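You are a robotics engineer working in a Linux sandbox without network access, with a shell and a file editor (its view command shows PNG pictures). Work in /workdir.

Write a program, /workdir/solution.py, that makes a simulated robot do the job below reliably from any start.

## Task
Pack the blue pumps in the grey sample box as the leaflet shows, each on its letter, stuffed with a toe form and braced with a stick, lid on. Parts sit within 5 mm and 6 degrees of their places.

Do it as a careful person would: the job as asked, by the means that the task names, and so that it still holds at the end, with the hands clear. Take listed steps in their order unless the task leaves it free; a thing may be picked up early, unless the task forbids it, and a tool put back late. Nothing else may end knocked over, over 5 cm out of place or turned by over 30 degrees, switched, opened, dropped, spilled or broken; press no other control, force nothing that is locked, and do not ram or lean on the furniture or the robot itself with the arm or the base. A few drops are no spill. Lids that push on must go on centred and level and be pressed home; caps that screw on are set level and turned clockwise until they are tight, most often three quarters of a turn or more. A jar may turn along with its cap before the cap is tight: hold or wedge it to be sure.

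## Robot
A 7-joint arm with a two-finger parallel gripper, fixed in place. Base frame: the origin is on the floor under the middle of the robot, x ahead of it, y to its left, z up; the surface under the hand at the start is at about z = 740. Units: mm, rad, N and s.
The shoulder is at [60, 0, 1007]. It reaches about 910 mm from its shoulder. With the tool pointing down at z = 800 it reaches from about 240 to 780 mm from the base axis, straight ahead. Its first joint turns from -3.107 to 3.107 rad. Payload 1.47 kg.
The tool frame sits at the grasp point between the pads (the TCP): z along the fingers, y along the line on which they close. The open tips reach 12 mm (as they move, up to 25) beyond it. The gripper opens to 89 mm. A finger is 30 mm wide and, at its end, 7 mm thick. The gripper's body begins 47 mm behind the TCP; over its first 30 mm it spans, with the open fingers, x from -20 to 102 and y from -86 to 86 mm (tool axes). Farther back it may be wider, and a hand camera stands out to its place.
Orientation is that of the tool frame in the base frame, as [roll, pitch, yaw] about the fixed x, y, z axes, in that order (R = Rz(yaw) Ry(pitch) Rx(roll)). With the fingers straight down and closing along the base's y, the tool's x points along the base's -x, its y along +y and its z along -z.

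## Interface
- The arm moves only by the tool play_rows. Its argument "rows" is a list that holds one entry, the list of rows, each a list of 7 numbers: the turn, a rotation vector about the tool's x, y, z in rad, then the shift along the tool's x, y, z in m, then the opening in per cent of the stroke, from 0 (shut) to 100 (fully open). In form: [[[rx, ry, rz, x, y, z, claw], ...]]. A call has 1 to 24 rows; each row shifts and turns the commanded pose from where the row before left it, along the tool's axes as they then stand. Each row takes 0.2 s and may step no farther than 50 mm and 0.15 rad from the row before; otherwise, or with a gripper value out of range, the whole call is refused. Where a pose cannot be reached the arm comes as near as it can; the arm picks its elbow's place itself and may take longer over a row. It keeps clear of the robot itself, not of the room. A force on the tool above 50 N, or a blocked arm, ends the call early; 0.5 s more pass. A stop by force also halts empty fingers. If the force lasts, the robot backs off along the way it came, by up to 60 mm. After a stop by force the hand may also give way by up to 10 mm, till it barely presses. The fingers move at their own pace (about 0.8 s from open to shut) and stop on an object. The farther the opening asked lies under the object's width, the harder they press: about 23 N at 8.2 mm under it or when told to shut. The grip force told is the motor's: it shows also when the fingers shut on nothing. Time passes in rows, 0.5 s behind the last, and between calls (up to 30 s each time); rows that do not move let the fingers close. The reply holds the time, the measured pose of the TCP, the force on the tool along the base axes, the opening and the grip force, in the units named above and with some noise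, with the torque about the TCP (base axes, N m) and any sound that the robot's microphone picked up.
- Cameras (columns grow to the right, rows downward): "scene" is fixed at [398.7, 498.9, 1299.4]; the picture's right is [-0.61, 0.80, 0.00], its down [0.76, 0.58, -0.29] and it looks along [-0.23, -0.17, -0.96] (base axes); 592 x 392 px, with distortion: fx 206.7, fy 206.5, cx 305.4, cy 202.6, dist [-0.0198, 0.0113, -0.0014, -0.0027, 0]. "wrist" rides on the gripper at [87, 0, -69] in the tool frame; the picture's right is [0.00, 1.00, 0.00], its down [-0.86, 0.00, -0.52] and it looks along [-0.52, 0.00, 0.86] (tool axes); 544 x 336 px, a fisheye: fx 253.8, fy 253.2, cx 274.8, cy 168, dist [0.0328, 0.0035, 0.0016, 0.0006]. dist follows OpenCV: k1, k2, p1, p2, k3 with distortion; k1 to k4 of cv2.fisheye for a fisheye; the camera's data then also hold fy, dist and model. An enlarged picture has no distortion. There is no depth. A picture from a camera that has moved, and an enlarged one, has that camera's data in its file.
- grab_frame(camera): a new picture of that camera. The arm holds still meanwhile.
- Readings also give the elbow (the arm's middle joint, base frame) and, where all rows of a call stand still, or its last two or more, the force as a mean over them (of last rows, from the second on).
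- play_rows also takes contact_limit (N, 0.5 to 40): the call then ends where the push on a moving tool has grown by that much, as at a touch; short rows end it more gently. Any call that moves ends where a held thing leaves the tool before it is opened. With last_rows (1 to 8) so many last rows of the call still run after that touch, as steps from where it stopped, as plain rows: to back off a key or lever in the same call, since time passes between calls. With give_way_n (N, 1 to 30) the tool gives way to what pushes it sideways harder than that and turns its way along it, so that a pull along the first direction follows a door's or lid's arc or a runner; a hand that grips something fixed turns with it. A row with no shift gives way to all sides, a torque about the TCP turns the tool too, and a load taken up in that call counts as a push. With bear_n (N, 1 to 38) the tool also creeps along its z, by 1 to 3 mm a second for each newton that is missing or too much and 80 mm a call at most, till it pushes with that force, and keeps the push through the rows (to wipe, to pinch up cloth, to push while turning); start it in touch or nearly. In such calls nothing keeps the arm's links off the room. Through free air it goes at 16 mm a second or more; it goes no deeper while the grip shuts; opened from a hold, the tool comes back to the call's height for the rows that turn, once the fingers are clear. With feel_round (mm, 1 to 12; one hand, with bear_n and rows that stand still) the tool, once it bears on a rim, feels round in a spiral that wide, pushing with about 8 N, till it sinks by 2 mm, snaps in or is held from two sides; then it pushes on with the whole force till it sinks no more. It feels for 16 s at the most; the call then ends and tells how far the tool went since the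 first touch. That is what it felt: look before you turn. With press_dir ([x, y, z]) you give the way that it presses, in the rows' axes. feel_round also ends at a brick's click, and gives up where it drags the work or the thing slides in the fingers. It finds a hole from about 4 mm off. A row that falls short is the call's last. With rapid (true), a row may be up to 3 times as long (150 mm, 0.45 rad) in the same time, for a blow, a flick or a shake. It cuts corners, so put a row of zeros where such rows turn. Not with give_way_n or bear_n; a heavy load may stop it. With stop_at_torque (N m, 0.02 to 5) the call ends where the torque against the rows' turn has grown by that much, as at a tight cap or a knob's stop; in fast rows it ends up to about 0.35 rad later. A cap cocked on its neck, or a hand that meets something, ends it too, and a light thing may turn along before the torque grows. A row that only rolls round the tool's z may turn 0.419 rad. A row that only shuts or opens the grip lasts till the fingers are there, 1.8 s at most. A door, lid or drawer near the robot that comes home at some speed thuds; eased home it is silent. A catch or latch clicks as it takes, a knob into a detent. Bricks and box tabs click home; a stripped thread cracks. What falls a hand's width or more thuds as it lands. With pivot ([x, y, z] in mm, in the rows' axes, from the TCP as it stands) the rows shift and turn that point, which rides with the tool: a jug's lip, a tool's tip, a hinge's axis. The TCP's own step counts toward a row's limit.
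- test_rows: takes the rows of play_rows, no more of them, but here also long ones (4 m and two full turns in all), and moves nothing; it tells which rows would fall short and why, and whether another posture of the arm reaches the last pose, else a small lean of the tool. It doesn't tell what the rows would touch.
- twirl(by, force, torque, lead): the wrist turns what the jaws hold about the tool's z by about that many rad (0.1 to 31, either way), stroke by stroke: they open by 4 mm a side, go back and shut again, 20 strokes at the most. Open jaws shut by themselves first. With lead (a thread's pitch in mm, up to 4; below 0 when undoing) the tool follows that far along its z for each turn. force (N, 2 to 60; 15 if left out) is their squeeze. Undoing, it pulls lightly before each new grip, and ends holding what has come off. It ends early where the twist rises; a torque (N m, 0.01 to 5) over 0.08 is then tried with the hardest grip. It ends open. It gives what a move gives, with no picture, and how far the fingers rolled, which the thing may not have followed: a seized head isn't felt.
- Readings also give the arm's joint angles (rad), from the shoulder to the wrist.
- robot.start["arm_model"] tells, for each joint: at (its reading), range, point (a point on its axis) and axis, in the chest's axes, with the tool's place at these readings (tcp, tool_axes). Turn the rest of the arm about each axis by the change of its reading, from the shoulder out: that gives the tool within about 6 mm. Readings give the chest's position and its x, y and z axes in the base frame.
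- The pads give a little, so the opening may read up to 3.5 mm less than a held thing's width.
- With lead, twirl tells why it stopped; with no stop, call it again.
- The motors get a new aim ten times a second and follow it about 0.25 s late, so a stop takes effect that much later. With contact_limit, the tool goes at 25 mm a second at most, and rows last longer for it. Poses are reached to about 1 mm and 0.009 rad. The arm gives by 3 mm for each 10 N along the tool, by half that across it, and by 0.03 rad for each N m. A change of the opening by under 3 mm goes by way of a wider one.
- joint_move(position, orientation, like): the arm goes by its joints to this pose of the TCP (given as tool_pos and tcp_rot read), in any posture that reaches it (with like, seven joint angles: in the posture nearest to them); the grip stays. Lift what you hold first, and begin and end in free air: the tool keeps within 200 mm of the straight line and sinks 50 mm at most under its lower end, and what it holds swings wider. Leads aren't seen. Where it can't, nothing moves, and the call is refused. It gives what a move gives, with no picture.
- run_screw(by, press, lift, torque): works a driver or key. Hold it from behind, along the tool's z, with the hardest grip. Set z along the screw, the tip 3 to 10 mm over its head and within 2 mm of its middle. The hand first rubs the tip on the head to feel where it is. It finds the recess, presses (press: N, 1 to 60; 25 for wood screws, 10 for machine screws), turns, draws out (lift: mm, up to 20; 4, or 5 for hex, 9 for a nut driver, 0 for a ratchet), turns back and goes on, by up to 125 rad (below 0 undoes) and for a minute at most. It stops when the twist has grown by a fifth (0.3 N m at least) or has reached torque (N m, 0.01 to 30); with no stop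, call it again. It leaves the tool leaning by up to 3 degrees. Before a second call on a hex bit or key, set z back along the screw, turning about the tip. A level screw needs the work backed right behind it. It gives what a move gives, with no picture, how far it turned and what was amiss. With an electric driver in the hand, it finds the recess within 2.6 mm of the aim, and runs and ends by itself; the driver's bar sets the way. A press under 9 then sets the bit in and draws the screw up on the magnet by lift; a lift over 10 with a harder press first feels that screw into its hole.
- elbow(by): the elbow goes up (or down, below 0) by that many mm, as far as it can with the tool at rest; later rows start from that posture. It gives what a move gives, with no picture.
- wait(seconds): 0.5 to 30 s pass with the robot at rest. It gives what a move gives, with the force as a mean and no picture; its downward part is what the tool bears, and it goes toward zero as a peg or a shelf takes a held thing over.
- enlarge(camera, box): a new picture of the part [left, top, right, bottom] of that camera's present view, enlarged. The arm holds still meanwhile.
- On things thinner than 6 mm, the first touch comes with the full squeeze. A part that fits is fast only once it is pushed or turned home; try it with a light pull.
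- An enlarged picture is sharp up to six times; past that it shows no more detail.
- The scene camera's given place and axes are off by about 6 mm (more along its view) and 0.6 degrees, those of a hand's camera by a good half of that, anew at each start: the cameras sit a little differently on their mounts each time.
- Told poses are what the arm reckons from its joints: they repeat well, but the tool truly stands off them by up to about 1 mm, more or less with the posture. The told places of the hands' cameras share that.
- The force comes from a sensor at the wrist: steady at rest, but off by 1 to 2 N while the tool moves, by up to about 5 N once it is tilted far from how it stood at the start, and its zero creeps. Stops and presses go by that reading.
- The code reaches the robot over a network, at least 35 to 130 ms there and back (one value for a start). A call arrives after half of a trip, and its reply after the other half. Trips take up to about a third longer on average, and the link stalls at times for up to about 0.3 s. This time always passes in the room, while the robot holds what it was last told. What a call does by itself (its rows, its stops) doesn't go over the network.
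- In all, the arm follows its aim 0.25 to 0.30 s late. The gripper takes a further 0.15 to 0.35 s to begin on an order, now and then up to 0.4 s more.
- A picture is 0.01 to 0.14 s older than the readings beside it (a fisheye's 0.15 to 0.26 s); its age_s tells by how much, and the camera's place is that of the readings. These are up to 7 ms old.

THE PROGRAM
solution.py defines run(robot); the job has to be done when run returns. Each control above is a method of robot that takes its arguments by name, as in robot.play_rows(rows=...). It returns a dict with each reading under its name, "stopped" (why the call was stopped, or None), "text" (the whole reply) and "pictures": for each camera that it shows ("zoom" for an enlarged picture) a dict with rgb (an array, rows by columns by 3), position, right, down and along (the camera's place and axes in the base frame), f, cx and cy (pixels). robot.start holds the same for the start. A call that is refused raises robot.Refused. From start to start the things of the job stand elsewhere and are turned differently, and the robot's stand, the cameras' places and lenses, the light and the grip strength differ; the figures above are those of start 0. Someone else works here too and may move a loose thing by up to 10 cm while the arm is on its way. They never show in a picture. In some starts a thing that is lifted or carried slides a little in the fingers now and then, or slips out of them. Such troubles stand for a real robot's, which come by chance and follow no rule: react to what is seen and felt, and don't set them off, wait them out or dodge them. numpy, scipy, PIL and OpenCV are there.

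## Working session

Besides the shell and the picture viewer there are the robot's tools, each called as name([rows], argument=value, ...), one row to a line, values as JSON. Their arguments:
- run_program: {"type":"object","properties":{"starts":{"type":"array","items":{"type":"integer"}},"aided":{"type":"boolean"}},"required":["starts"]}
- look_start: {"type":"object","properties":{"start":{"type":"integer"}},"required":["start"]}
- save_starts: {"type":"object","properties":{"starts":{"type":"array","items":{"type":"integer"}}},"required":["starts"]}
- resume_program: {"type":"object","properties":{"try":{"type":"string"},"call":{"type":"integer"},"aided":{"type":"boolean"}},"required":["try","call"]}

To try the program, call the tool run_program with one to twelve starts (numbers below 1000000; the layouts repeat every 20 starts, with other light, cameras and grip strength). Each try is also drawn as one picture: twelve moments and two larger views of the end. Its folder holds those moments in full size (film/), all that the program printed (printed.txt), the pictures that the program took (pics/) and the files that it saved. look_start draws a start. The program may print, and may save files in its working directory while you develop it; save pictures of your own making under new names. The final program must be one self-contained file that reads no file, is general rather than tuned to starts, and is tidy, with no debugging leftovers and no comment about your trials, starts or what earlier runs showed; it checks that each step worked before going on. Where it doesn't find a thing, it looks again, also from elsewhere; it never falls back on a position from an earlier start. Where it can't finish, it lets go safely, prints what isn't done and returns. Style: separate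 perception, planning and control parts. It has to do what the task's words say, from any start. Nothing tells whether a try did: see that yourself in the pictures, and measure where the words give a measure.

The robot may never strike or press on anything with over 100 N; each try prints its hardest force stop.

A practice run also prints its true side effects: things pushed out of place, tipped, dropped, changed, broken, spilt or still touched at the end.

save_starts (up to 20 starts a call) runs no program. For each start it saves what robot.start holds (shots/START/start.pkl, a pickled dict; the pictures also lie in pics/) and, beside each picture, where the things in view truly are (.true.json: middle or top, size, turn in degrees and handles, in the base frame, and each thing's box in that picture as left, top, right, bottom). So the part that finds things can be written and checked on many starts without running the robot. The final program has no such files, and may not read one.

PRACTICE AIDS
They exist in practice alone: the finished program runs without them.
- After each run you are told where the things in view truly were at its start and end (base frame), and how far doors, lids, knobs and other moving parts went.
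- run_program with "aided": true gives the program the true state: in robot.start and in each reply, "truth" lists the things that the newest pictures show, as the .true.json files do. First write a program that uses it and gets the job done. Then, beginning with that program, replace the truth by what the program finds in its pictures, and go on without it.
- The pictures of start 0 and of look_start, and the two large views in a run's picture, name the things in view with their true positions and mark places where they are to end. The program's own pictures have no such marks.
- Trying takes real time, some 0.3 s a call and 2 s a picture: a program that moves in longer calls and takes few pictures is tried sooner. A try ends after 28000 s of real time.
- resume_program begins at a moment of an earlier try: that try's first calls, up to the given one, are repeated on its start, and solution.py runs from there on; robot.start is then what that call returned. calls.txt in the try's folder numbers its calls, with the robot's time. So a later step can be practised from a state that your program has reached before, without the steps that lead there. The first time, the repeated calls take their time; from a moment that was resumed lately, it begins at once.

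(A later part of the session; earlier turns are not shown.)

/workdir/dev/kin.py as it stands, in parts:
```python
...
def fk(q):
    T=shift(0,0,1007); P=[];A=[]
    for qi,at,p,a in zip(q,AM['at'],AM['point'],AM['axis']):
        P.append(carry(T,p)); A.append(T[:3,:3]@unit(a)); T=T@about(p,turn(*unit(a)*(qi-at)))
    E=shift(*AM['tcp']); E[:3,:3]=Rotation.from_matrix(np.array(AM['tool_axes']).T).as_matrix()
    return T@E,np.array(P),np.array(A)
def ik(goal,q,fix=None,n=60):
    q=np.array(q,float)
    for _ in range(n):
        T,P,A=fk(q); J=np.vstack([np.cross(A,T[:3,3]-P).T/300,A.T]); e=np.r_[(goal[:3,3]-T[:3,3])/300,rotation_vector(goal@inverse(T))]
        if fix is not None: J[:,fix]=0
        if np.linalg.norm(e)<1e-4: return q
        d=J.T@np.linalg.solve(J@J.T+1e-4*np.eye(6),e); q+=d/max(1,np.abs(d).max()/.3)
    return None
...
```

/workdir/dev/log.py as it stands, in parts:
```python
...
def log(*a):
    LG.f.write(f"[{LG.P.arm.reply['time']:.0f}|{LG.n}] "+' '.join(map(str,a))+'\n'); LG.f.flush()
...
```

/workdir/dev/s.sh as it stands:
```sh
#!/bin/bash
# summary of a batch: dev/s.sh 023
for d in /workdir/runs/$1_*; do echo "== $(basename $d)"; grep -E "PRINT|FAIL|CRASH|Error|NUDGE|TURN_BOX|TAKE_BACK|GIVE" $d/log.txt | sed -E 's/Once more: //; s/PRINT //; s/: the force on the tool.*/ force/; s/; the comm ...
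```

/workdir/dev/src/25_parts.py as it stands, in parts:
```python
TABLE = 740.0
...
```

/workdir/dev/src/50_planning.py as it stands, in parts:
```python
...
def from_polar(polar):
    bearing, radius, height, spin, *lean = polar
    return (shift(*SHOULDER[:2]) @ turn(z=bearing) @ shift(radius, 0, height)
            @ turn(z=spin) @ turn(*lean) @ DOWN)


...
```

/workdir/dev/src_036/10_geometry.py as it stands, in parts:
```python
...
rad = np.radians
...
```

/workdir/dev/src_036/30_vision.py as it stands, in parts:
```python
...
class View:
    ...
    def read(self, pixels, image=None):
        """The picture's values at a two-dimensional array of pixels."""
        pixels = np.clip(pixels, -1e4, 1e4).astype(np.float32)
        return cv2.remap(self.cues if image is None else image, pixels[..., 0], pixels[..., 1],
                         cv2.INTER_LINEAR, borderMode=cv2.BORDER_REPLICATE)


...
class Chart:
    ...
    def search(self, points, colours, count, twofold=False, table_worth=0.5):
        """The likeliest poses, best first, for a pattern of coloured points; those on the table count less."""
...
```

run_program(starts=[83,96,97,98,99,100,101,102], aided=true)

```text
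start 83: the program ran to its end; ended at 807 s after 375 calls; force stops 0; side effects: none; picture: runs/039_start83/film.png
truly, at the start (base frame, mm): sample box middle [524.0, 9.0, 787.0], turned -86.0 degrees; sample box lid middle [510.0, 289.0, 756.0], turned 1.0 degrees; box divider middle [355.0, 30.0, 775.0], turned -88.0 degrees; left blue pump middle [470.0, -307.0, 781.0], turned 179.0 degrees; pulp toe form middle [571.0, -218.0, 755.0], turned 167.0 degrees; shoe stick middle [662.0, -293.0, 759.0], turned 169.0 degrees; right blue pump middle [368.0, -325.0, 781.0], turned -179.0 degrees; pulp toe form middle [558.0, -347.0, 755.0], turned 169.0 degrees; shoe stick middle [703.0, -300.0, 759.0], turned 169.0 degrees; drying sachet middle [557.0, -421.0, 748.0], turned -83.0 degrees; leaflet middle [722.0, 0.0, 963.0], turned -90.0 degrees
truly, at the end (base frame, mm): sample box middle [524.0, 9.0, 787.0], turned -86.0 degrees; sample box lid middle [523.0, 11.0, 820.0], turned -86.0 degrees; leaflet middle [722.0, 0.0, 963.0], turned -90.0 degrees; stick rest middle [682.0, -296.0, 750.0], turned -101.0 degrees
truly, parts that move: pink shoebox right inner wall turns from 90 (shut) to 0 (open) degrees: 0 at the start, 0 to 0 on the way, 0 at the end; pink shoebox right wall top turns from 90 (shut) to 0 (open) degrees: 0 at the start, 0 to 0 on the way, 0 at the end; pink shoebox right outer wall turns from 90 (shut) to 0 (open) degrees: -0 at the start, -0 to -0 on the way, -0 at the end

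start 96: the program ran to its end; ended at 650 s after 311 calls; force stops 0; side effects: none; picture: runs/039_start96/film.png
truly, at the start (base frame, mm): sample box middle [505.0, 15.0, 787.0], turned -90.0 degrees; sample box lid middle [486.0, 314.0, 756.0], turned -6.0 degrees; box divider middle [361.0, 6.0, 775.0], turned -89.0 degrees; left blue pump middle [468.0, -314.0, 781.0], turned 180.0 degrees; pulp toe form middle [575.0, -245.0, 755.0], turned -171.0 degrees; shoe stick middle [666.0, -283.0, 759.0], turned 161.0 degrees; right blue pump middle [379.0, -314.0, 781.0], turned 180.0 degrees; pulp toe form middle [562.0, -330.0, 755.0], turned -180.0 degrees; shoe stick middle [706.0, -297.0, 759.0], turned 161.0 degrees; drying sachet middle [550.0, -403.0, 748.0], turned -69.0 degrees; heel tip carton middle [744.0, 319.0, 752.0], turned 160.0 degrees
truly, at the end (base frame, mm): sample box middle [505.0, 15.0, 787.0], turned -90.0 degrees; sample box lid middle [504.0, 15.0, 820.0], turned -90.0 degrees; leaflet middle [722.0, 0.0, 963.0], turned -90.0 degrees; stick rest middle [685.0, -290.0, 750.0], turned -109.0 degrees
truly, parts that move: pink shoebox right inner wall turns from 90 (shut) to 0 (open) degrees: 0 at the start, 0 to 0 on the way, 0 at the end; pink shoebox right wall top turns from 90 (shut) to 0 (open) degrees: 0 at the start, 0 to 0 on the way, 0 at the end; pink shoebox right outer wall turns from 90 (shut) to 0 (open) degrees: -0 at the start, -0 to -0 on the way, -0 at the end

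start 97: the program ran to its end; ended at 873 s after 423 calls; force stops 0; side effects: none; picture: runs/039_start97/film.png
truly, at the start (base frame, mm): sample box middle [373.0, 374.0, 787.0], turned -41.0 degrees; sample box lid middle [105.0, 599.0, 756.0], turned 47.0 degrees; box divider middle [275.0, 239.0, 775.0], turned -45.0 degrees; left blue pump middle [569.0, 106.0, 781.0], turned -135.0 degrees; pulp toe form middle [559.0, 252.0, 755.0], turned -148.0 degrees; shoe stick middle [684.0, 254.0, 759.0], turned -133.0 degrees; right blue pump middle [473.0, 50.0, 781.0], turned -134.0 degrees; pulp toe form middle [634.0, 197.0, 755.0], turned -118.0 degrees; shoe stick middle [713.0, 284.0, 759.0], turned -133.0 degrees; drying sachet middle [703.0, 125.0, 748.0], turned -53.0 degrees; heel tip carton middle [280.0, 738.0, 752.0], turned -107.0 degrees; leaflet middle [510.0, 510.0, 963.0], turned -45.0 degrees; stick rest middle [698.0, 269.0, 750.0], turned -43.0 degrees
truly, at the end (base frame, mm): sample box middle [325.0, 409.0, 787.0], turned -41.0 degrees; sample box lid middle [323.0, 410.0, 820.0], turned -41.0 degrees; leaflet middle [510.0, 510.0, 963.0], turned -45.0 degrees
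truly, parts that move: pink shoebox right inner wall turns from 90 (shut) to 0 (open) degrees: 0 at the start, 0 to 0 on the way, 0 at the end; pink shoebox right wall top turns from 90 (shut) to 0 (open) degrees: 0 at the start, 0 to 0 on the way, 0 at the end

start 98: the program ran to its end; ended at 788 s after 390 calls; force stops 0; side effects: none; picture: runs/039_start98/film.png
truly, at the start (base frame, mm): sample box middle [363.0, 376.0, 787.0], turned -43.0 degrees; sample box lid middle [117.0, 581.0, 756.0], turned 48.0 degrees; box divider middle [235.0, 272.0, 775.0], turned -39.0 degrees; left blue pump middle [553.0, 109.0, 781.0], turned -135.0 degrees; pulp toe form middle [547.0, 248.0, 755.0], turned -132.0 degrees; shoe stick middle [681.0, 215.0, 759.0], turned -127.0 degrees; right blue pump middle [468.0, 38.0, 781.0], turned -137.0 degrees; pulp toe form middle [601.0, 188.0, 755.0], turned -134.0 degrees; shoe stick middle [706.0, 249.0, 759.0], turned -127.0 degrees; drying sachet middle [691.0, 94.0, 748.0], turned -61.0 degrees; heel tip carton middle [329.0, 699.0, 752.0], turned -109.0 degrees; flannel middle [742.0, -97.0, 757.0], its own corners [[656.0, -161.0, 742.0], [757.0, -135.0, 742.0], [834.0, -45.0, 741.0], [714.0, -35.0, 741.0]], 23% lying open
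truly, at the end (base frame, mm): sample box middle [363.0, 376.0, 787.0], turned -43.0 degrees; sample box lid middle [59.0, 565.0, 756.0], turned 48.0 degrees; box divider middle [347.0, 393.0, 777.0], turned 137.0 degrees; left blue pump middle [374.0, 422.0, 783.0], turned -133.0 degrees; pulp toe form middle [416.0, 384.0, 763.0], turned -133.0 degrees; shoe stick middle [343.0, 331.0, 780.0], turned 48.0 degrees; right blue pump middle [316.0, 353.0, 783.0], turned 49.0 degrees; pulp toe form middle [274.0, 389.0, 763.0], turned 52.0 degrees; shoe stick middle [349.0, 445.0, 780.0], turned -134.0 degrees; drying sachet middle [431.0, 256.0, 800.0], turned -43.0 degrees; heel tip carton middle [490.0, 316.0, 804.0], turned -43.0 degrees; leaflet middle [510.0, 510.0, 963.0], turned -45.0 degrees; stick rest middle [694.0, 232.0, 750.0], turned -36.0 degrees
truly, parts that move: pink shoebox right inner wall turns from 90 (shut) to 0 (open) degrees: 0 at the start, 0 to 0 on the way, 0 at the end

start 99: the program ran to its end; ended at 655 s after 314 calls; force stops 0; side effects: none; picture: runs/039_start99/film.png
truly, at the start (base frame, mm): sample box middle [523.0, -2.0, 787.0], turned -94.0 degrees; sample box lid middle [495.0, 344.0, 756.0], turned -2.0 degrees; box divider middle [355.0, -36.0, 775.0], turned -90.0 degrees; left blue pump middle [473.0, -320.0, 781.0], turned 178.0 degrees; pulp toe form middle [561.0, -253.0, 755.0], turned 178.0 degrees; shoe stick middle [625.0, -357.0, 759.0], turned 179.0 degrees; right blue pump middle [360.0, -305.0, 781.0], turned -179.0 degrees; pulp toe form middle [558.0, -357.0, 755.0], turned -176.0 degrees; shoe stick middle [667.0, -358.0, 759.0], turned 179.0 degrees; drying sachet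 middle [556.0, -425.0, 748.0], turned -90.0 degrees; heel tip carton middle [710.0, 298.0, 752.0], turned -154.0 degrees; leaflet middle [722.0, 0.0, 963.0], turned -90.0 degrees
truly, at the end (base frame, mm): sample box middle [523.0, 0.0, 787.0], turned -95.0 degrees; sample box lid middle [522.0, 1.0, 820.0], turned -95.0 degrees; leaflet middle [722.0, 0.0, 963.0], turned -90.0 degrees; stick rest middle [645.0, -357.0, 750.0], turned -91.0 degrees
truly, parts that move: pink shoebox right inner wall turns from 90 (shut) to 0 (open) degrees: 0 at the start, 0 to 0 on the way, 0 at the end; pink shoebox right wall top turns from 90 (shut) to 0 (open) degrees: 0 at the start, 0 to 0 on the way, 0 at the end; pink shoebox right outer wall turns from 90 (shut) to 0 (open) degrees: -0 at the start, -0 to -0 on the way, -0 at the end

start 100: the program ran to its end; ended at 720 s after 342 calls; force stops 0; side effects: none; picture: runs/039_start100/film.png
truly, at the start (base frame, mm): sample box middle [365.0, 390.0, 787.0], turned -45.0 degrees; sample box lid middle [126.0, 577.0, 756.0], turned 44.0 degrees; box divider middle [252.0, 272.0, 775.0], turned -44.0 degrees; left blue pump middle [553.0, 119.0, 781.0], turned -136.0 degrees; pulp toe form middle [548.0, 238.0, 755.0], turned -130.0 degrees; shoe stick middle [721.0, 229.0, 759.0], turned -96.0 degrees; right blue pump middle [487.0, 27.0, 781.0], turned -131.0 degrees; pulp toe form middle [630.0, 157.0, 755.0], turned -135.0 degrees; shoe stick middle [726.0, 271.0, 759.0], turned -96.0 degrees; drying sachet middle [700.0, 94.0, 748.0], turned -37.0 degrees; heel tip carton middle [300.0, 748.0, 752.0], turned -111.0 degrees; leaflet middle [510.0, 510.0, 963.0], turned -45.0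 degrees; stick rest middle [724.0, 250.0, 750.0], turned -6.0 degrees
truly, at the end (base frame, mm): sample box middle [364.0, 392.0, 787.0], turned -46.0 degrees; sample box lid middle [363.0, 394.0, 820.0], turned -46.0 degrees; leaflet middle [510.0, 510.0, 963.0], turned -45.0 degrees; stick rest middle [724.0, 250.0, 750.0], turned -6.0 degrees
truly, parts that move: pink shoebox right inner wall turns from 90 (shut) to 0 (open) degrees: 0 at the start, 0 to 0 on the way, 0 at the end; pink shoebox right wall top turns from 90 (shut) to 0 (open) degrees: 0 at the start, 0 to 0 on the way, 0 at the end; pink shoebox right outer wall turns from 90 (shut) to 0 (open) degrees: -0 at the start, -0 to -0 on the way, -0 at the end

start 101: the program ran to its end; ended at 355 s after 183 calls; force stops 0; side effects: none; picture: runs/039_start101/film.png
truly, at the start (base frame, mm): sample box middle [522.0, -7.0, 787.0], turned -90.0 degrees; sample box lid middle [501.0, 333.0, 756.0], turned 3.0 degrees; box divider middle [360.0, 45.0, 775.0], turned -93.0 degrees; left blue pump middle [468.0, -314.0, 781.0], turned -180.0 degrees; pulp toe form middle [559.0, -215.0, 755.0], turned -179.0 degrees; shoe stick middle [635.0, -359.0, 759.0], turned -166.0 degrees; right blue pump middle [364.0, -326.0, 781.0], turned 177.0 degrees; pulp toe form middle [556.0, -334.0, 755.0], turned -180.0 degrees; shoe stick middle [675.0, -349.0, 759.0], turned -166.0 degrees; drying sachet middle [547.0, -405.0, 748.0], turned -89.0 degrees; heel tip carton middle [736.0, 248.0, 752.0], turned -162.0 degrees; leaflet middle [722.0, 0.0, 963.0], turned -90.0 degrees
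truly, at the end (base frame, mm): sample box middle [522.0, -7.0, 787.0], turned -90.0 degrees; sample box lid middle [501.0, 333.0, 756.0], turned 3.0 degrees; box divider middle [522.0, 17.0, 777.0], turned 90.0 degrees; left blue pump middle [563.0, 16.0, 783.0], turned -180.0 degrees; pulp toe form middle [470.0, 68.0, 763.0], turned 2.0 degrees; shoe stick middle [564.0, 51.0, 780.0], turned -3.0 degrees; right blue pump middle [471.0, 16.0, 783.0], turned 1.0 degrees; pulp toe form middle [564.0, -39.0, 763.0], turned 180.0 degrees; shoe stick middle [675.0, -349.0, 759.0], turned -166.0 degrees; drying sachet middle [547.0, -405.0, 748.0], turned -89.0 degrees; stick rest middle [654.0, -354.0, 750.0], turned -76.0 degrees; flannel middle [456.0, -593.0, 757.0], its own corners [[350.0, -578.0, 742.0], [440.0, -631.0, 742.0], [558.0, -621.0, 741.0], [480.0, -529.0, 741.0]], 23% lying open; leaflet middle [722.0, 0.0, 963.0], turned -90.0 degrees

start 102: the program ran to its end; ended at 550 s after 264 calls; force stops 0; side effects: none; picture: runs/039_start102/film.png
truly, at the start (base frame, mm): sample box middle [520.0, 17.0, 787.0], turned -84.0 degrees; sample box lid middle [496.0, 322.0, 756.0], turned -7.0 degrees; box divider middle [355.0, 35.0, 775.0], turned -93.0 degrees; left blue pump middle [470.0, -320.0, 781.0], turned 178.0 degrees; pulp toe form middle [584.0, -228.0, 755.0], turned 168.0 degrees; shoe stick middle [674.0, -299.0, 759.0], turned 165.0 degrees; right blue pump middle [362.0, -311.0, 781.0], turned 179.0 degrees; pulp toe form middle [577.0, -315.0, 755.0], turned 167.0 degrees; shoe stick middle [714.0, -310.0, 759.0], turned 165.0 degrees; drying sachet middle [564.0, -408.0, 748.0], turned -76.0 degrees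; heel tip carton middle [734.0, 247.0, 752.0], turned 149.0 degrees; leaflet middle [722.0, 0.0, 963.0], turned -90.0 degrees
truly, at the end (base frame, mm): sample box middle [520.0, 17.0, 787.0], turned -84.0 degrees; sample box lid middle [414.0, 335.0, 756.0], turned -3.0 degrees; box divider middle [520.0, 41.0, 777.0], turned 96.0 degrees; left blue pump middle [559.0, 43.0, 783.0], turned -174.0 degrees; pulp toe form middle [463.0, 88.0, 763.0], turned 8.0 degrees; shoe stick middle [556.0, 78.0, 780.0], turned -176.0 degrees; right blue pump middle [468.0, 35.0, 783.0], turned 6.0 degrees; pulp toe form middle [566.0, -10.0, 763.0], turned -174.0 degrees; shoe stick middle [473.0, -1.0, 781.0], turned 8.0 degrees; drying sachet middle [564.0, -408.0, 748.0], turned -76.0 degrees; heel tip carton middle [575.0, -110.0, 804.0], turned 96.0 degrees; stick rest middle [694.0, -305.0, 750.0], turned -105.0 degrees; flannel middle [456.0, -593.0, 757.0], its own corners [[350.0, -578.0, 742.0], [440.0, -631.0, 742.0], [558.0, -621.0, 741.0], [480.0, -529.0, 741.0]], 23% lying open; leaflet middle [722.0, 0.0, 963.0], turned -90.0 degrees
```

```bash
cd /workdir; dev/s.sh 039 130 16
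```

```text
== 039_start100
[105|54] stopped in row 17: the held thing left the tool
[615|295] #73 still lid FAIL m0.84 n74 c0.48 (-1.1,0.1,0.0,-0.3|t0/0) fit(1.3,-5.3,0.0,1.4|t0/0)
[615|295] the lid is not under the hand.
[682|326] NUDGE_LID 
== 039_start101
[224|116] #31 still toe form FAIL m0.00 n23 c0.11 (-7.5,75.6,0.5,-7.6|t0/0) fit(-7.5,75.6,0.5,-7.6|t0/0)
[224|116] the toe form is not under the hand.
[230|120] the toe form is not where it was.
[346|174] the arm falls short.
[348|176] the arm falls short.
[349|177] the arm falls short.
[350|178] the arm falls short.
[351|179] the arm falls short.
[353|181] the arm falls short.
[355|183] the arm falls short.
[355|183] Not done: the stick is not packed. Still out of the box: lid, stick, carton, sachet.
[355|183] GIVE_UP 
== 039_start102
[248|123] the arm falls short.
[256|127] #32 locat toe form FAIL m0.02 n139 c0.18 (-61.9,22.4,0.5,-1.9|t0/0) 
[262|130] the toe form is not where it was.
[492|235] #58 locat lid FAIL m0.26 n149 c0.69 (-19.1,13.6,0.0,-4.4|t0/0) 
[543|258] the arm falls short.
[544|259] the arm falls short.
[546|260] the arm falls short.
[547|261] the arm falls short.
[548|262] the arm falls short.
[549|263] the arm falls short.
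[550|264] the arm falls short.
[550|264] Not done: the sachet is not packed. Still out of the box: lid, sachet.
[550|264] GIVE_UP 
== 039_start83
[85|39] the divider does not go in.
[110|51] the divider does not go in.
[136|63] the divider does not go in.
[767|358] NUDGE_LID 
== 039_start96
[544|264] #67 still lid FAIL m0.74 n72 c0.37 (-1.4,-0.7,0.0,0.4|t0/0) fit(3.4,-4.8,0.0,-1.4|t0/0)
[544|264] the lid is not under the hand.
[609|294] NUDGE_LID 
== 039_start97
[46|25] the box is not where it was.
[220|115] #29 refit toe form FAIL m0.15 n92 c0.09 (-3.4,1.7,1.5,0.0|t9/8) dh [0. 0. 0.] [ 0. 0. -0.]
[220|115] the toe form is not seen in the hand.
[236|124] #32 refit toe form FAIL m0.15 n90 c0.09 (-3.2,1.4,1.5,-0.0|t8/8) dh [0. 0. 0.] [0. 0. 0.]
[236|124] the toe form is not seen in the hand.
[252|133] #35 refit toe form FAIL m0.12 n91 c0.09 (-3.3,1.4,1.3,-0.3|t8/8) dh [0. 0. 0.] [-0. 0. -0.]
[252|133] the toe form is not seen in the hand.
[314|161] #40 refit toe form FAIL m0.14 n98 c0.10 (-3.3,1.2,0.8,-0.0|t8/8) dh [0. 0. 0.] [ 0. 0. -0.]
[346|178] #44 refit toe form FAIL m0.31 n95 c0.40 (-1.2,-0.1,0.7,0.1|t0/0) dh [0. 0. 0.] [-0. 0. -0.]
[363|186] #46 refit toe form FAIL m0.16 n94 c0.07 (-1.9,2.9,1.3,0.5|t10/10) dh [0. 0. 0.] [ 0. -0. -0.]
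[363|186] the toe form is not seen in the hand.
[379|195] #49 refit toe form FAIL m0.14 n94 c0.07 (-3.1,2.8,1.0,0.6|t10/10) dh [0. 0. 0.] [-0. 0. -0.]
[379|195] the toe form is not seen in the hand.
[395|204] #52 refit toe form FAIL m0.18 n93 c0.08 (-2.6,2.6,1.1,0.7|t10/10) dh [0. 0. 0.] [ 0. 0. -0.]
[395|204] the toe form is not seen in the hand.
[442|225] #55 refit toe form FAIL m0.32 n96 c0.43 (-1.2,-0.4,0.5,-0.3|t0/0) dh [0. 0. 0.] [-0. 0. -0.]
== 039_start98
[196|95] #26 refit toe form FAIL m0.39 n91 c0.66 (-1.3,0.6,-0.2,0.3|t0/0) dh [0. 0. 0.] [0. 0. 0.]
[458|214] stopped in row 7: the held thing left the tool
[592|283] TAKE_BACK right pump
[600|287] stopped in row 11 force
[623|300] TAKE_BACK right pump
[630|304] stopped in row 11 force
[654|317] TAKE_BACK right pump
[662|321] stopped in row 11 force
[684|334] TAKE_BACK right pump
[692|338] stopped in row 11 force
[715|351] TAKE_BACK right pump
[723|355] stopped in row 11 force
[746|368] TAKE_BACK right pump
[754|372] stopped in row 10 force
[777|385] TAKE_BACK right pump
[785|389] stopped in row 9 force
== 039_start99
[616|297] NUDGE_LID 
```

```bash
cd /workdir; tail -32 runs/039_start101/log.txt | cut -c1-150; echo; grep -n -B3 -A3 "short" runs/039_start102/log.txt | cut -c1-150 | head -50
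```

```text
[292|150]   #39 locat stick OK m0.79 n105 c0.95 (-0.1,0.2,0.0,-0.5|t0/9) 
[296|152]   #40 still stick OK m0.79 n123 c0.89 (-0.1,0.2,0.0,-0.5|t0/9) fit(0.4,-0.2,0.0,-0.4|t0/9)
[300|154]   shut 6.7
[306|156] DELIVER stick
[306|157]   #41 refit stick OK m0.64 n56 c0.62 (-1.0,-0.9,-1.2,0.5|t1/8) dh [-0.1  0.2  1. ] [-0.3 -0.7  0.1]
[324|163]   #42 locat box OK m0.39 n95 c0.42 (-2.2,0.2,0.0,0.1|t0/0) 
[324|163]   #42 refit stick OK m0.81 n53 c0.57 (-0.7,0.7,0.2,3.0|t14/20) dh [ 0.2 -0.3 -2.1] [ 0.4  0.8 -0.1]
[324|163]   #42 track left pump OK m0.61 n168 c0.65 (-0.8,0.8,-0.1,0.3|t1/0) 
[324|163]   #42 track toe form OK m0.58 n85 c0.85 (-1.6,-0.1,0.1,-0.4|t1/0) 
[328|165]   #43 refit stick OK m0.68 n49 c0.52 (0.0,-0.2,0.9,2.8|t14/20) dh [-0.1 -0.1 -0.5] [ 0.  -0.5  0.2]
[328|165]   #43 track left pump OK m0.55 n114 c0.74 (-0.6,0.4,-0.1,0.3|t1/0) 
[328|165]   #43 track toe form OK m0.54 n89 c0.46 (-1.3,-0.5,0.1,-0.6|t1/0) 
[331|166]   STOP row 12: the force on the tool changed by as muc F [-0.1 -0.4  0.3] w 6.7
[338|170]   #44 track stick OK m0.80 n83 c0.67 (-1.1,-0.0,1.0,3.7|t10/20) 
[338|170] SEATED stick est [-1.4  0.2  0.3] 0.3 true [-0.4  0.3 -0.3] -3.0
[338|170] FETCH stick
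[346|174] PRINT Once more: the arm falls short.
[347|175] FETCH stick
[348|176] PRINT Once more: the arm falls short.
[348|176] FETCH stick
[349|177] PRINT Once more: the arm falls short.
[349|177] FETCH stick
[350|178] PRINT Once more: the arm falls short.
[350|178] FETCH stick
[351|179] PRINT Once more: the arm falls short.
[352|180] FETCH stick
[353|181] PRINT Once more: the arm falls short.
[354|182] FETCH stick
[355|183] PRINT Once more: the arm falls short.
[355|183] PRINT Not done: the stick is not packed. Still out of the box: lid, stick, carton, sachet.
[355|183] GIVE_UP 
[355|183] END cpu 24

58-[217|110] DRAG toe form
59-[232|116]   #30 locat toe form OK m0.68 n138 c0.94 (-1.0,-0.4,0.5,0.1|t0/0) 
60-[236|118]   #31 still toe form OK m0.67 n181 c0.89 (-1.0,-0.4,0.5,0.1|t0/0) fit(-1.4,-0.4,0.5,0.0|t0/0)
61:[244|121]   short 4.6 0.009 q [-31  27  -1 115  35  35  43]
62:[248|123] PRINT Once more: the arm falls short.
63-[252|124] FETCH toe form
64-[252|124] DRAG toe form
65-[256|127]   #32 locat toe form FAIL m0.02 n139 c0.18 (-61.9,22.4,0.5,-1.9|t0/0) 
--
123-[460|220]   #56 still carton OK m0.81 n116 c0.84 (-0.9,-1.9,0.0,0.0|t0/0) fit(-0.8,-1.9,0.0,-0.2|t0/0)
124-[469|223]   MOVED sample box lid [-16.  11.   0.] tilt 0
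125-[469|223]   MOVED heel tip carton [-74.  73.   1.] tilt 2
126:[469|223]   short 2.3 0.023 q [ 34  78  36  44 -90  99 116]
127:[473|225]   short 4.2 0.026 q [ 39  80  35  39 -89 102 115]
128-[483|230]   #57 locat carton OK m0.67 n48 c0.62 (-1.3,-0.2,0.0,1.3|t0/0) 
129-[492|235]   #58 locat carton OK m0.84 n83 c0.81 (-1.0,-0.2,0.0,0.6|t0/0) 
130-[492|235]   #58 locat lid FAIL m0.26 n149 c0.69 (-19.1,13.6,0.0,-4.4|t0/0) 
--
141-[534|255]   #63 track carton OK m0.82 n78 c0.70 (0.0,-0.7,0.4,-0.3|t1/0) 
142-[534|255] SEATED carton est [-0.7  0.9  1.4] -0.1 true [-0.6  0.9  1. ] -0.0
143-[534|255] FETCH sachet
144:[543|258] PRINT Once more: the arm falls short.
145-[543|258] FETCH sachet
146:[544|259] PRINT Once more: the arm falls short.
147-[544|259] FETCH sachet
148:[546|260] PRINT Once more: the arm falls short.
149-[546|260] FETCH sachet
150:[547|261] PRINT Once more: the arm falls short.
151-[547|261] FETCH sachet
152:[548|262] PRINT Once more: the arm falls short.
153-[548|262] FETCH sachet
154:[549|263] PRINT Once more: the arm falls short.
155-[549|263] FETCH sachet
156:[550|264] PRINT Once more: the arm falls short.
157-[550|264] PRINT Not done: the sachet is not packed. Still out of the box: lid, sachet.
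158-[550|264] GIVE_UP 
159-[550|264] END cpu 40
```

```bash
cd /workdir; grep -A36 "REVIEW" runs/039_start98/log.txt | cut -c1-150; grep "SEATED right" runs/039_start98/log.txt | head -2;  echo; sed -n 2,62p runs/039_start83/log.txt | cut -c1-150 | grep -v "track box\|locat box"
```

```text
[562|266] REVIEW 
[572|272]   #70 locat box OK m0.63 n164 c0.64 (-0.4,1.0,0.0,-0.1|t0/0) 
[572|272]   #70 track box OK m0.61 n324 c0.62 (-1.2,0.8,0.0,-0.2|t0/0) 
[572|272]   #70 track divider OK m0.64 n465 c0.51 (-0.3,0.5,0.7,-0.3|t0/0) 
[572|272] SEATED divider est [0.6 1.1 0.7] -0.2 true [-0.3  1.5  0. ] -0.0
[572|272]   #70 track left pump OK m0.65 n447 c0.61 (-0.4,0.7,0.7,-0.2|t0/0) 
[572|272] SEATED left pump est [0.3 0.5 1.2] -0.0 true [-0.3  0.6  0.5] 0.0
[572|272]   #70 track right pump OK m0.50 n542 c0.51 (-0.1,-0.9,0.6,0.4|t0/0) 
[572|272] SEATED right pump est [-4.9  0.4  1.1] 0.6 true [-3.5  0.5  0.5] 0.0
[572|273]   #71 track right pump OK m0.47 n264 c0.53 (-0.2,-0.8,0.8,0.2|t0/0) 
[572|273] SEATED right pump est [-5.   0.6  1.3] 0.4 true [-3.5  0.5  0.5] 0.0
[589|280]   #73 locat box OK m0.60 n197 c0.66 (-0.9,0.8,0.0,-0.1|t0/0) 
[589|280]   #73 track box OK m0.59 n372 c0.64 (-1.1,0.8,0.0,-0.1|t0/0) 
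[592|283]   #74 find_ right pump OK m0.52 n729 c0.49 (0.0,-0.6,0.5,0.1|t0/0) 
[592|283] TAKE_BACK right pump
[600|287]   STOP row 11: the force on the tool changed by as muc F [0.  0.6 0.8] w 12.0
[600|287] PRINT Once more: stopped in row 11: the force on the tool changed by as much as was asked; the c
[603|289]   #75 track right pump OK m0.57 n218 c0.46 (0.4,-0.6,0.3,-0.2|t0/0) 
[603|289] SEATED right pump est [-5.   0.   0.8] 0.9 true [-4.2 -0.2  0.5] 1.0
[620|297]   #77 locat box OK m0.60 n195 c0.65 (-0.7,0.7,0.0,-0.1|t0/0) 
[620|297]   #77 track box OK m0.57 n363 c0.61 (-1.0,0.9,0.0,-0.1|t0/0) 
[623|300]   #78 find_ right pump OK m0.53 n742 c0.50 (0.4,-0.5,0.5,-0.3|t0/0) 
[623|300] TAKE_BACK right pump
[630|304]   STOP row 11: the force on the tool changed by as muc F [0.  0.6 0.5] w 12.0
[630|304] PRINT Once more: stopped in row 11: the force on the tool changed by as much as was asked; the c
[633|306]   #79 track right pump OK m0.58 n208 c0.47 (-0.2,-0.9,0.5,0.0|t0/0) 
[633|306] SEATED right pump est [-5.4 -0.1  1. ] 1.2 true [-4.2 -0.2  0.5] 1.0
[650|314]   #81 locat box OK m0.58 n196 c0.62 (-0.7,0.9,0.0,-0.1|t0/0) 
[650|314]   #81 track box OK m0.49 n374 c0.61 (-1.2,0.2,0.0,0.1|t0/0) 
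[654|317]   #82 find_ right pump OK m0.50 n766 c0.49 (0.7,-1.0,1.0,0.5|t1/0) 
[654|317] TAKE_BACK right pump
[662|321]   STOP row 11: the force on the tool changed by as muc F [0.6 1.2 1.1] w 12.5
[662|321] PRINT Once more: stopped in row 11: the force on the tool changed by as much as was asked; the c
[664|323]   #83 track right pump OK m0.63 n199 c0.46 (0.0,-1.7,0.7,-0.1|t1/0) 
[664|323] SEATED right pump est [-5.2 -1.7  1.2] 1.8 true [-4.1 -0.2  0.5] 2.0
[680|331]   #85 locat box OK m0.62 n207 c0.63 (-0.8,0.6,0.0,-0.1|t0/0) 
[680|331]   #85 track box OK m0.60 n364 c0.64 (-1.0,0.9,0.0,-0.1|t0/0) 
[177|84] SEATED right pump est [-2.3  1.   0.2] 0.3 true [-3.5  0.5  0.5] 0.0
[572|272] SEATED right pump est [-4.9  0.4  1.1] 0.6 true [-3.5  0.5  0.5] 0.0

[36|18] FETCH divider
[43|22]   #6 locat divider OK m0.69 n208 c0.76 (0.3,0.4,0.0,-0.4|t0/0) 
[46|24]   #7 still divider OK m0.62 n188 c0.69 (0.3,0.4,0.0,-0.4|t0/0) fit(0.3,0.0,0.0,-0.5|t0/0)
[50|26]   shut 2.4
[56|28] DELIVER divider
[56|29]   #8 refit divider OK m0.64 n156 c0.48 (0.1,-0.1,6.1,-0.3|t0/0) dh [1.1 0.1 7.2] [ 0.  -0.  -0.1]
[68|34]   #9 refit divider OK m0.71 n156 c0.53 (-0.2,1.2,8.5,-0.8|t1/0) dh [-0.6 -0.4 -3. ] [ 0.3 -0.4  0.5]
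[71|36]   #10 refit divider OK m0.67 n129 c0.51 (0.4,0.1,10.8,0.1|t0/1) dh [ 0.3  0.2 -2. ] [ 0.3  0.2 -0.3]
[80|38]   STOP row 16: the force on the tool changed by as muc F [ 0.   0.1 -0.1] w 2.4
[85|39] PRINT Once more: the divider does not go in.
[87|40] DELIVER divider
[87|41]   #11 refit divider OK m0.69 n154 c0.52 (-0.2,0.2,9.5,-0.8|t1/1) dh [-0.5 -0.4  0.9] [-0.4 -0.3  0.6]
[93|46]   #12 refit divider OK m0.69 n154 c0.50 (0.1,0.7,9.6,-0.3|t0/0) dh [0.1 0.  0.3] [-0.1 -0.1  0.1]
[97|48]   #13 refit divider OK m0.71 n156 c0.53 (0.4,1.2,9.4,-0.5|t1/1) dh [ 0.2 -0.1 -0.2] [ 0.7  0.2 -0.4]
[106|50]   STOP row 16: the force on the tool changed by as muc F [-0.1  0.   0.1] w 2.4
[110|51] PRINT Once more: the divider does not go in.
[113|52] DELIVER divider
[113|53]   #14 refit divider OK m0.70 n155 c0.52 (0.5,-0.3,10.0,-0.2|t1/1) dh [-0.2  0.5 -0.6] [-0.9 -0.2  0.3]
[119|58]   #15 refit divider OK m0.75 n100 c0.60 (0.4,0.6,9.9,-0.0|t1/1) dh [ 0.2 -0.1  0.1] [ 0.5  0.2 -0.2]
[122|60]   #16 refit divider OK m0.69 n129 c0.53 (0.8,-0.4,9.5,-0.1|t0/1) dh [-0.3 -0.   0.2] [-0.  -0.1 -0.1]
[132|62]   STOP row 16: the force on the tool changed by as muc F [ 0.4  0.1 -0.3] w 2.4
[136|63] PRINT Once more: the divider does not go in.
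[138|64] PUT_BACK 
[156|69]   STOP row 12: the force on the tool changed by as muc F [ 0.4 -0.3  0.5] w 2.4
[161|72] FETCH divider
[165|76]   #17 locat divider OK m0.67 n293 c0.79 (-0.1,-0.5,0.0,0.3|t0/0) 
[168|78]   #18 still divider OK m0.63 n269 c0.74 (-0.1,-0.5,0.0,0.3|t0/0) fit(0.4,-0.0,0.0,0.2|t0/0)
[172|80]   shut 2.4
[178|82] DELIVER divider
[178|83]   #19 refit divider OK m0.66 n141 c0.50 (0.0,-0.8,0.3,0.0|t1/0) dh [-0.2  0.3 -0.1] [-0.4 -0.2  0.1]
[186|85]   SLIDE divider [-0.   0.5  5.1] at [224.  21. 168.] tilt 4
[189|88]   #20 refit divider OK m0.67 n172 c0.65 (2.0,0.3,1.7,-0.2|t4/4) dh [3.  0.  4.1] [0.3 3.7 0.1]
[192|90]   #21 refit divider OK m0.67 n173 c0.60 (0.6,-0.2,1.0,-0.5|t0/1) dh [-0.1 -0.   0.5] [ 0.2 -0.1  0. ]
[202|92]   STOP row 21: the force on the tool changed by as muc F [0.2 0.1 0.6] w 2.4
[208|96]   #22 track divider OK m0.79 n278 c0.56 (0.2,0.1,0.3,0.3|t0/0) 
[208|96] SEATED divider est [ 0.5 -1.2  0.3] 0.5 true [-0.2 -1.4  0. ] -0.0
[208|96] FETCH left pump
[214|101]   #23 locat left pump OK m0.71 n203 c0.60 (0.2,0.2,-0.5,0.1|t0/0) 
[217|103]   #24 still left pump OK m0.74 n202 c0.59 (0.2,0.2,-0.5,0.1|t0/0) fit(0.1,-0.3,-0.5,0.1|t0/0)
[221|105]   shut 6.0
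[228|107] DELIVER left pump
[228|108]   #25 refit left pump OK m0.73 n143 c0.59 (0.1,-3.1,-1.0,-0.6|t3/3) dh [-0.6  3.7  1.3] [-2.8  0.  -1. ]
[240|113]   #26 refit left pump OK m0.70 n143 c0.65 (-0.1,-0.7,-0.5,-0.5|t0/0) dh [-0.2 -0.2  0.3] [ 0.2 -0.2  0. ]
[245|115]   #27 refit left pump OK m0.62 n145 c0.65 (0.1,-1.5,-0.6,0.2|t1/1) dh [-0.2  0.  -0.2] [-0.3  0.  -0.2]
[254|120]   #28 track left pump OK m0.63 n207 c0.66 (-1.0,-0.9,-0.0,0.2|t1/0) 
[254|120] SEATED left pump est [-0.1  0.9  0.5] 0.4 true [0.9 1.1 0.5] 0.0
```

```bash
cd /workdir; cat > dev/seat.py <<'E'
import sys,re,glob,numpy as np,collections
np.set_printoptions(precision=1,suppress=True,linewidth=170)
R=collections.defaultdict(list)
for f in sorted(sum((glob.glob(f'/workdir/runs/{a}/log.txt') for a in sys.argv[1:]),[])):
    rev=False; seen=set()
    for l in open(f):
        if 'REVIEW' in l: rev=True; seen=set()
        m=re.search(r'SEATED (.*?) est \[(.*?)\] (\S+) true \[(.*?)\] (\S+)',l)
        if m:
            e=np.array(m[2].split()+[m[3]],float); t=np.array(m[4].split()+[m[5]],float)
            if np.linalg.norm(t[:3])<15: R[m[1],rev].append((e,t,f.split('/')[-2]))
for (n,rev),v in sorted(R.items()):
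    e=np.array([x[0] for x in v]); t=np.array([x[1] for x in v]); d=np.linalg.norm(t[:,:3],axis=1)
    print(f'{n:10} {"rev" if rev else "   "} n{len(v)} true mean',t.mean(0),'sd',t.std(0),'| est-true',(e-t).mean(0),(e-t).std(0),'| max',d.max().round(1),v[d.argmax()][2])
E
python3 dev/seat.py '03[0146]_*' '039_start[^9]*' '039_start9[679]'; grep -B12 -m1 "SEATED right" runs/039_start98/log.txt | cut -c1-150; sed -n 168,178p runs/039_start101/calls.txt
```

```text
carton         n24 true mean [-0.2  0.2  1.  -0.2] sd [0.9 0.9 0.  0.6] | est-true [0.4 0.4 0.9 0.3] [0.8 0.8 0.7 0.5] | max 3.2 036_start86
carton     rev n23 true mean [-0.3  0.2  1.  -0.2] sd [0.9 0.9 0.  0.7] | est-true [-0.4  0.6  1.1  2. ] [0.7 0.9 0.7 0.5] | max 3.2 036_start86
divider        n27 true mean [-0.3  1.   0.  -0.1] sd [0.8 0.7 0.  0.5] | est-true [ 0.6 -0.2  0.3  0.1] [0.4 0.9 0.1 0.3] | max 3.0 034_start62
divider    rev n24 true mean [-0.2  0.8  0.   0. ] sd [0.7 0.6 0.  0.4] | est-true [ 0.5  0.8  0.3 -0. ] [0.3 1.6 0.3 0.4] | max 2.5 036_start86
left pump      n26 true mean [0.2 0.8 0.5 0.2] sd [0.4 0.5 0.  0.4] | est-true [-0.1  0.3 -0.4 -0. ] [0.4 0.5 0.2 0.4] | max 2.2 030_start67
left pump  rev n24 true mean [0.1 0.8 0.5 0.2] sd [0.5 0.5 0.  0.4] | est-true [ 0.3 -0.1  0.3  0.1] [0.5 0.5 0.3 0.4] | max 2.2 030_start67
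right pump     n26 true mean [0.2 0.1 0.5 0.2] sd [1.2 0.6 0.  0.5] | est-true [-0.3  0.4 -0.5  0.1] [0.9 0.5 0.1 0.3] | max 3.6 039_start98
right pump rev n31 true mean [-0.8 -0.1  0.5  0.5] sd [2.1 0.8 0.  0.8] | est-true [-1.   0.  -0.   0.1] [0.5 0.5 0.4 0.4] | max 4.4 039_start98
sachet         n24 true mean [ 0.3 -0.3  1.  -0.2] sd [0.8 0.8 0.  0.7] | est-true [-0.1 -1.1 -2.   0.2] [0.8 0.6 0.3 0.4] | max 2.2 039_start96
sachet     rev n23 true mean [ 0.3 -0.3  1.  -0.3] sd [0.9 0.8 0.  0.7] | est-true [-0.4 -2.2 -2.1 -0.2] [0.7 0.5 0.3 0.5] | max 2.2 039_start96
stick          n50 true mean [ 0.  -0.3 -0.1 -0.2] sd [0.9 0.9 0.2 2.3] | est-true [-0.4  0.5  0.2  0.3] [0.9 0.6 0.3 2.4] | max 2.1 036_start91
stick      rev n46 true mean [ 0.  -0.4 -0.1 -0.5] sd [0.9 0.9 0.2 2.5] | est-true [-0.4  0.5 -0.3  0.5] [0.7 0.5 0.4 2.6] | max 2.2 036_start95
toe form       n52 true mean [ 1.3  0.4 -0.5  1.1] sd [1.1 0.9 0.  0.9] | est-true [-0.6  0.1  0.5  0.2] [0.4 0.9 0.2 0.6] | max 3.6 039_start98
toe form   rev n46 true mean [ 1.1  0.4 -0.5  1. ] sd [1.  1.  0.  0.9] | est-true [-0.8  0.   0.3  0.1] [0.4 0.6 0.3 0.5] | max 2.9 036_start86
[141|68]   #19 still right pump OK m0.72 n199 c0.55 (0.0,0.5,-0.5,0.4|t0/0) fit(0.2,0.4,-0.5,0.2|t0/0)
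[146|70]   shut 6.0
[152|72] DELIVER right pump
[152|73]   #20 refit right pump OK m0.75 n165 c0.51 (-0.4,-1.1,0.2,-0.6|t2/2) dh [-0.8  2.3  0.8] [-2.4 -0.3 -1.1]
[163|77]   #21 locat box OK m0.49 n148 c0.81 (-0.4,1.5,0.0,-0.3|t0/0) 
[163|77]   #21 refit right pump OK m0.63 n163 c0.50 (-1.1,-0.8,0.2,0.0|t1/1) dh [-0.4  1.2  0.3] [-0.4  0.2 -0. ]
[163|77]   #21 track box OK m0.50 n146 c0.82 (-0.0,1.9,0.0,-0.5|t0/0) 
[169|79]   #22 refit right pump OK m0.55 n168 c0.43 (-0.4,-0.5,-0.5,-0.5|t0/0) dh [-0.3 -0.4  0.9] [ 0.3 -0.4  0.1]
[169|79]   #22 track box OK m0.56 n53 c0.77 (1.6,1.1,0.0,-0.0|t0/0) 
[172|80]   SLIDE right pump [-2.1  0.1  1.9] at [172.  27.  43.] tilt 0
[172|80]   STOP row 11: the force on the tool changed by as muc F [ 0.2 -0.1 -1.5] w 5.6
[177|84]   #23 track right pump OK m0.55 n226 c0.47 (-0.4,-0.6,-0.3,0.3|t1/0) 
[177|84] SEATED right pump est [-2.3  1.   0.2] 0.3 true [-3.5  0.5  0.5] 0.0
168 335.0 s play_rows
169 338.1 s play_rows
170 338.1 s grab_frame
171 339.6 s play_rows
172 343.0 s play_rows
173 343.8 s elbow
174 346.0 s play_rows
175 347.0 s play_rows
176 348.0 s play_rows
177 349.0 s play_rows
178 350.0 s play_rows
```

```bash
cd /workdir; cat > solution.py <<'E'
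import numpy as np
def run(robot):
    s=robot.start
    print(s['tool_pos'],s['tcp_rot'],np.degrees(s['joint angles']).round(),s['elbow'],s['text'][:600])
    print(np.degrees(robot.start.get('arm_model',{}).get('range',0)))
E
```

```text
(no output)
```

resume_program(try="039_start101", call=174)

```text
start 101: the program ran to its end; ended at 346 s after 0 calls; force stops 0; side effects: none; picture: runs/040_start101/film.png
truly, at the start (base frame, mm): sample box middle [522.0, -7.0, 787.0], turned -90.0 degrees; sample box lid middle [501.0, 333.0, 756.0], turned 3.0 degrees; box divider middle [360.0, 45.0, 775.0], turned -93.0 degrees; left blue pump middle [468.0, -314.0, 781.0], turned -180.0 degrees; pulp toe form middle [559.0, -215.0, 755.0], turned -179.0 degrees; shoe stick middle [635.0, -359.0, 759.0], turned -166.0 degrees; right blue pump middle [364.0, -326.0, 781.0], turned 177.0 degrees; pulp toe form middle [556.0, -334.0, 755.0], turned -180.0 degrees; shoe stick middle [675.0, -349.0, 759.0], turned -166.0 degrees; drying sachet middle [547.0, -405.0, 748.0], turned -89.0 degrees; heel tip carton middle [736.0, 248.0, 752.0], turned -162.0 degrees; leaflet middle [722.0, 0.0, 963.0], turned -90.0 degrees
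truly, at the end (base frame, mm): sample box middle [522.0, -7.0, 787.0], turned -90.0 degrees; sample box lid middle [501.0, 333.0, 756.0], turned 3.0 degrees; box divider middle [522.0, 17.0, 777.0], turned 90.0 degrees; left blue pump middle [563.0, 16.0, 783.0], turned -180.0 degrees; pulp toe form middle [470.0, 68.0, 763.0], turned 2.0 degrees; shoe stick middle [564.0, 51.0, 780.0], turned -3.0 degrees; right blue pump middle [471.0, 16.0, 783.0], turned 1.0 degrees; pulp toe form middle [564.0, -39.0, 763.0], turned 180.0 degrees; shoe stick middle [675.0, -349.0, 759.0], turned -166.0 degrees; drying sachet middle [547.0, -405.0, 748.0], turned -89.0 degrees; stick rest middle [654.0, -354.0, 750.0], turned -76.0 degrees; flannel middle [456.0, -593.0, 757.0], its own corners [[350.0, -578.0, 742.0], [440.0, -631.0, 742.0], [558.0, -621.0, 741.0], [480.0, -529.0, 741.0]], 23% lying open; leaflet middle [722.0, 0.0, 963.0], turned -90.0 degrees
[618.4, -367.9, 878.4] [-3.04, -0.003, -1.334] [-175.  -75.   92.   69.   81.   92.   12.] [347.0, -29.1, 1081.8] time: 346.0
tool_pos: [618.4, -367.9, 878.4]
tcp_rot: [-3.04, -0.003, -1.334]
ft_force: [-0.4, -0.6, -0.3]
torque: [0.1, -0.06, 0.01]
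gripper_width: 19.9
grip_force: 0.0
joint angles: [-3.06, -1.306, 1.609, 1.204, 1.407, 1.606, 0.213]
elbow: [347.0, -29.1, 1081.8]
out of reach, approached as far as the arm can: row 7 (row 7: joint 1 at its end (1 is at the shoulder); short by 5.0 mm and 0.0 rad)
joints allow a turn about the tool's z of: [2.793, -3.142]
chest position: [-0.0, -0.0, 1007.0]
chest axes: [[1.0, 0.0, 0.0], [0.0, 1.0, 0.0], [0.0, 0.0, 1.0]]
[[-175.00021824  175.00021824]
 [-115.99988929  118.00008495]
 [-175.00021824  175.00021824]
 [  -3.00000702  181.00023227]
 [-175.00021824  175.00021824]
 [ -94.99984018  178.00022526]
 [-175.00021824  175.00021824]]
```

```bash
cd /workdir; cat dev/kin.py
```

```text
import pickle
AM=pickle.load(open('/workdir/shots/19/start.pkl','rb'))['arm_model']
def fk(q):
    T=shift(0,0,1007); P=[];A=[]
    for qi,at,p,a in zip(q,AM['at'],AM['point'],AM['axis']):
        P.append(carry(T,p)); A.append(T[:3,:3]@unit(a)); T=T@about(p,turn(*unit(a)*(qi-at)))
    E=shift(*AM['tcp']); E[:3,:3]=Rotation.from_matrix(np.array(AM['tool_axes']).T).as_matrix()
    return T@E,np.array(P),np.array(A)
def ik(goal,q,fix=None,n=60):
    q=np.array(q,float)
    for _ in range(n):
        T,P,A=fk(q); J=np.vstack([np.cross(A,T[:3,3]-P).T/300,A.T]); e=np.r_[(goal[:3,3]-T[:3,3])/300,rotation_vector(goal@inverse(T))]
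        if fix is not None: J[:,fix]=0
        if np.linalg.norm(e)<1e-4: return q
        d=J.T@np.linalg.solve(J@J.T+1e-4*np.eye(6),e); q+=d/max(1,np.abs(d).max()/.3)
    return None
def mast_gap(q):
    T,P,A=fk(q); f0=P[4]-A[4]*342.5*np.sign((P[4]-P[3])@A[4])
    segs=[(P[1],P[3]),(f0,P[4]),(P[4],P[6]),(P[6]-40*T[:3,2],T[:3,3]-60*T[:3,2])]
    return np.array([np.hypot(*(np.linspace(a,b,30)[:,:2]-(-102,168)).T).min() for a,b in segs])
```

```bash
cd /workdir; export OMP_NUM_THREADS=1; cat > /tmp/k.py <<'E'
exec(open('/workdir/dev/off.py').read()); exec(open('/workdir/dev/kin.py').read())
np.set_printoptions(precision=0,suppress=True,linewidth=150)
for h in (200,260,320):
  for r in (340,380,420,460,500):
    T=from_polar([0,r,TABLE+h,0,0,0]); q=ik(T,[0,0.1,0,2,0,1.3,0],fix=2); out=[]
    for f in (np.array([-np.pi,0,np.pi,0,0,0,0]),):
        for q1 in (-175,-140,-100):
            g=q.copy(); g[0]=rad(q1); g[1]=-abs(q[1]); g[2]=rad(-q1); g=ik(T,g,fix=0)
            if g is None: out.append('none'); continue
            P=np.array([fk(q+(g-q)*s)[0][:3,3] for s in np.linspace(0,1,21)])-T[:3,3]
            out.append(f'{np.degrees(g[:3])} lo{P.min(0)} hi{P.max(0)}')
    print(h,r,np.degrees(q[[1,3,5]]),*out[:2])
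E
python3 /tmp/k.py
```

```text
200 340 [-24. 145.  59.] [-175.   24.  175.] lo[ -56.  -26. -131.] hi[-0. 24. -0.] [-140.   30.  144.] lo[ -61.  -29. -134.] hi[-0. 19. -0.]
200 380 [-15. 138.  58.] [-175.   15.  175.] lo[-32. -14. -99.] hi[-0. 13.  0.] [-140.   20.  143.] lo[ -34.  -16. -102.] hi[-0. 10.  0.]
200 420 [ -8. 130.  58.] [-175.    8.  175.] lo[-13.  -5. -55.] hi[-0.  5. -0.] [-140.   10.  142.] lo[-14.  -6. -58.] hi[-0.  3. -0.]
200 460 [ -0. 122.  58.] [-175.    0.  175.] lo[-0. -0. -1.] hi[-0.  0.  0.] [-140.    0.  140.] lo[-0. -0. -1.] hi[-0.  0.  0.]
200 500 [  7. 113.  60.] [-175.   -7.  175.] lo[-0. -1. -0.] hi[ 4.  1. 63.] [-140.  -10.  138.] lo[-0. -0. -0.] hi[ 4.  2. 67.]
260 340 [-27. 137.  70.] [-175.   27.  176.] lo[ -39.  -22. -151.] hi[-0. 21. -0.] [-140.   33.  147.] lo[ -43.  -23. -154.] hi[-0. 20. -0.]
260 380 [-18. 130.  68.] [-175.   18.  176.] lo[ -22.  -12. -120.] hi[-0. 12. -0.] [-140.   23.  145.] lo[ -25.  -13. -124.] hi[-0. 12. -0.]
260 420 [-11. 123.  68.] [-175.   11.  175.] lo[ -9.  -5. -77.] hi[-0.  4. -0.] [-140.   13.  143.] lo[-10.  -5. -81.] hi[-0.  5. -0.]
260 460 [ -3. 115.  68.] [-175.    3.  175.] lo[ -1.  -1. -24.] hi[-0.  0. -0.] [-140.    4.  141.] lo[ -1.  -1. -25.] hi[-0.  0. -0.]
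260 500 [  5. 106.  69.] [-175.   -5.  175.] lo[-1. -1. -0.] hi[ 0.  1. 41.] [-140.   -6.  138.] lo[-1. -1. -0.] hi[ 0.  1. 43.]
320 340 [-27. 127.  80.] [-175.   27.  176.] lo[ -13.  -14. -161.] hi[ 4. 14. -0.] [-140.   33.  150.] lo[ -16.  -12. -163.] hi[ 3. 19. -0.]
320 380 [-19. 121.  78.] [-175.   19.  176.] lo[  -4.   -6. -128.] hi[ 4.  7. -0.] [-140.   24.  147.] lo[  -6.   -5. -132.] hi[ 3. 11. -0.]
320 420 [-12. 114.  78.] [-175.   12.  176.] lo[ -0.  -1. -85.] hi[ 3.  2. -0.] [-140.   14.  145.] lo[ -0.  -0. -88.] hi[ 3.  4. -0.]
320 460 [ -4. 106.  78.] [-175.    4.  175.] lo[ -0.  -1. -31.] hi[ 2.  1. -0.] [-140.    5.  142.] lo[ -0.  -0. -32.] hi[ 2.  1. -0.]
320 500 [ 4. 97. 79.] [-175.   -4.  175.] lo[-5. -2. -0.] hi[ 0.  2. 35.] [-140.   -5.  138.] lo[-6. -2. -0.] hi[-0.  1. 38.]
```

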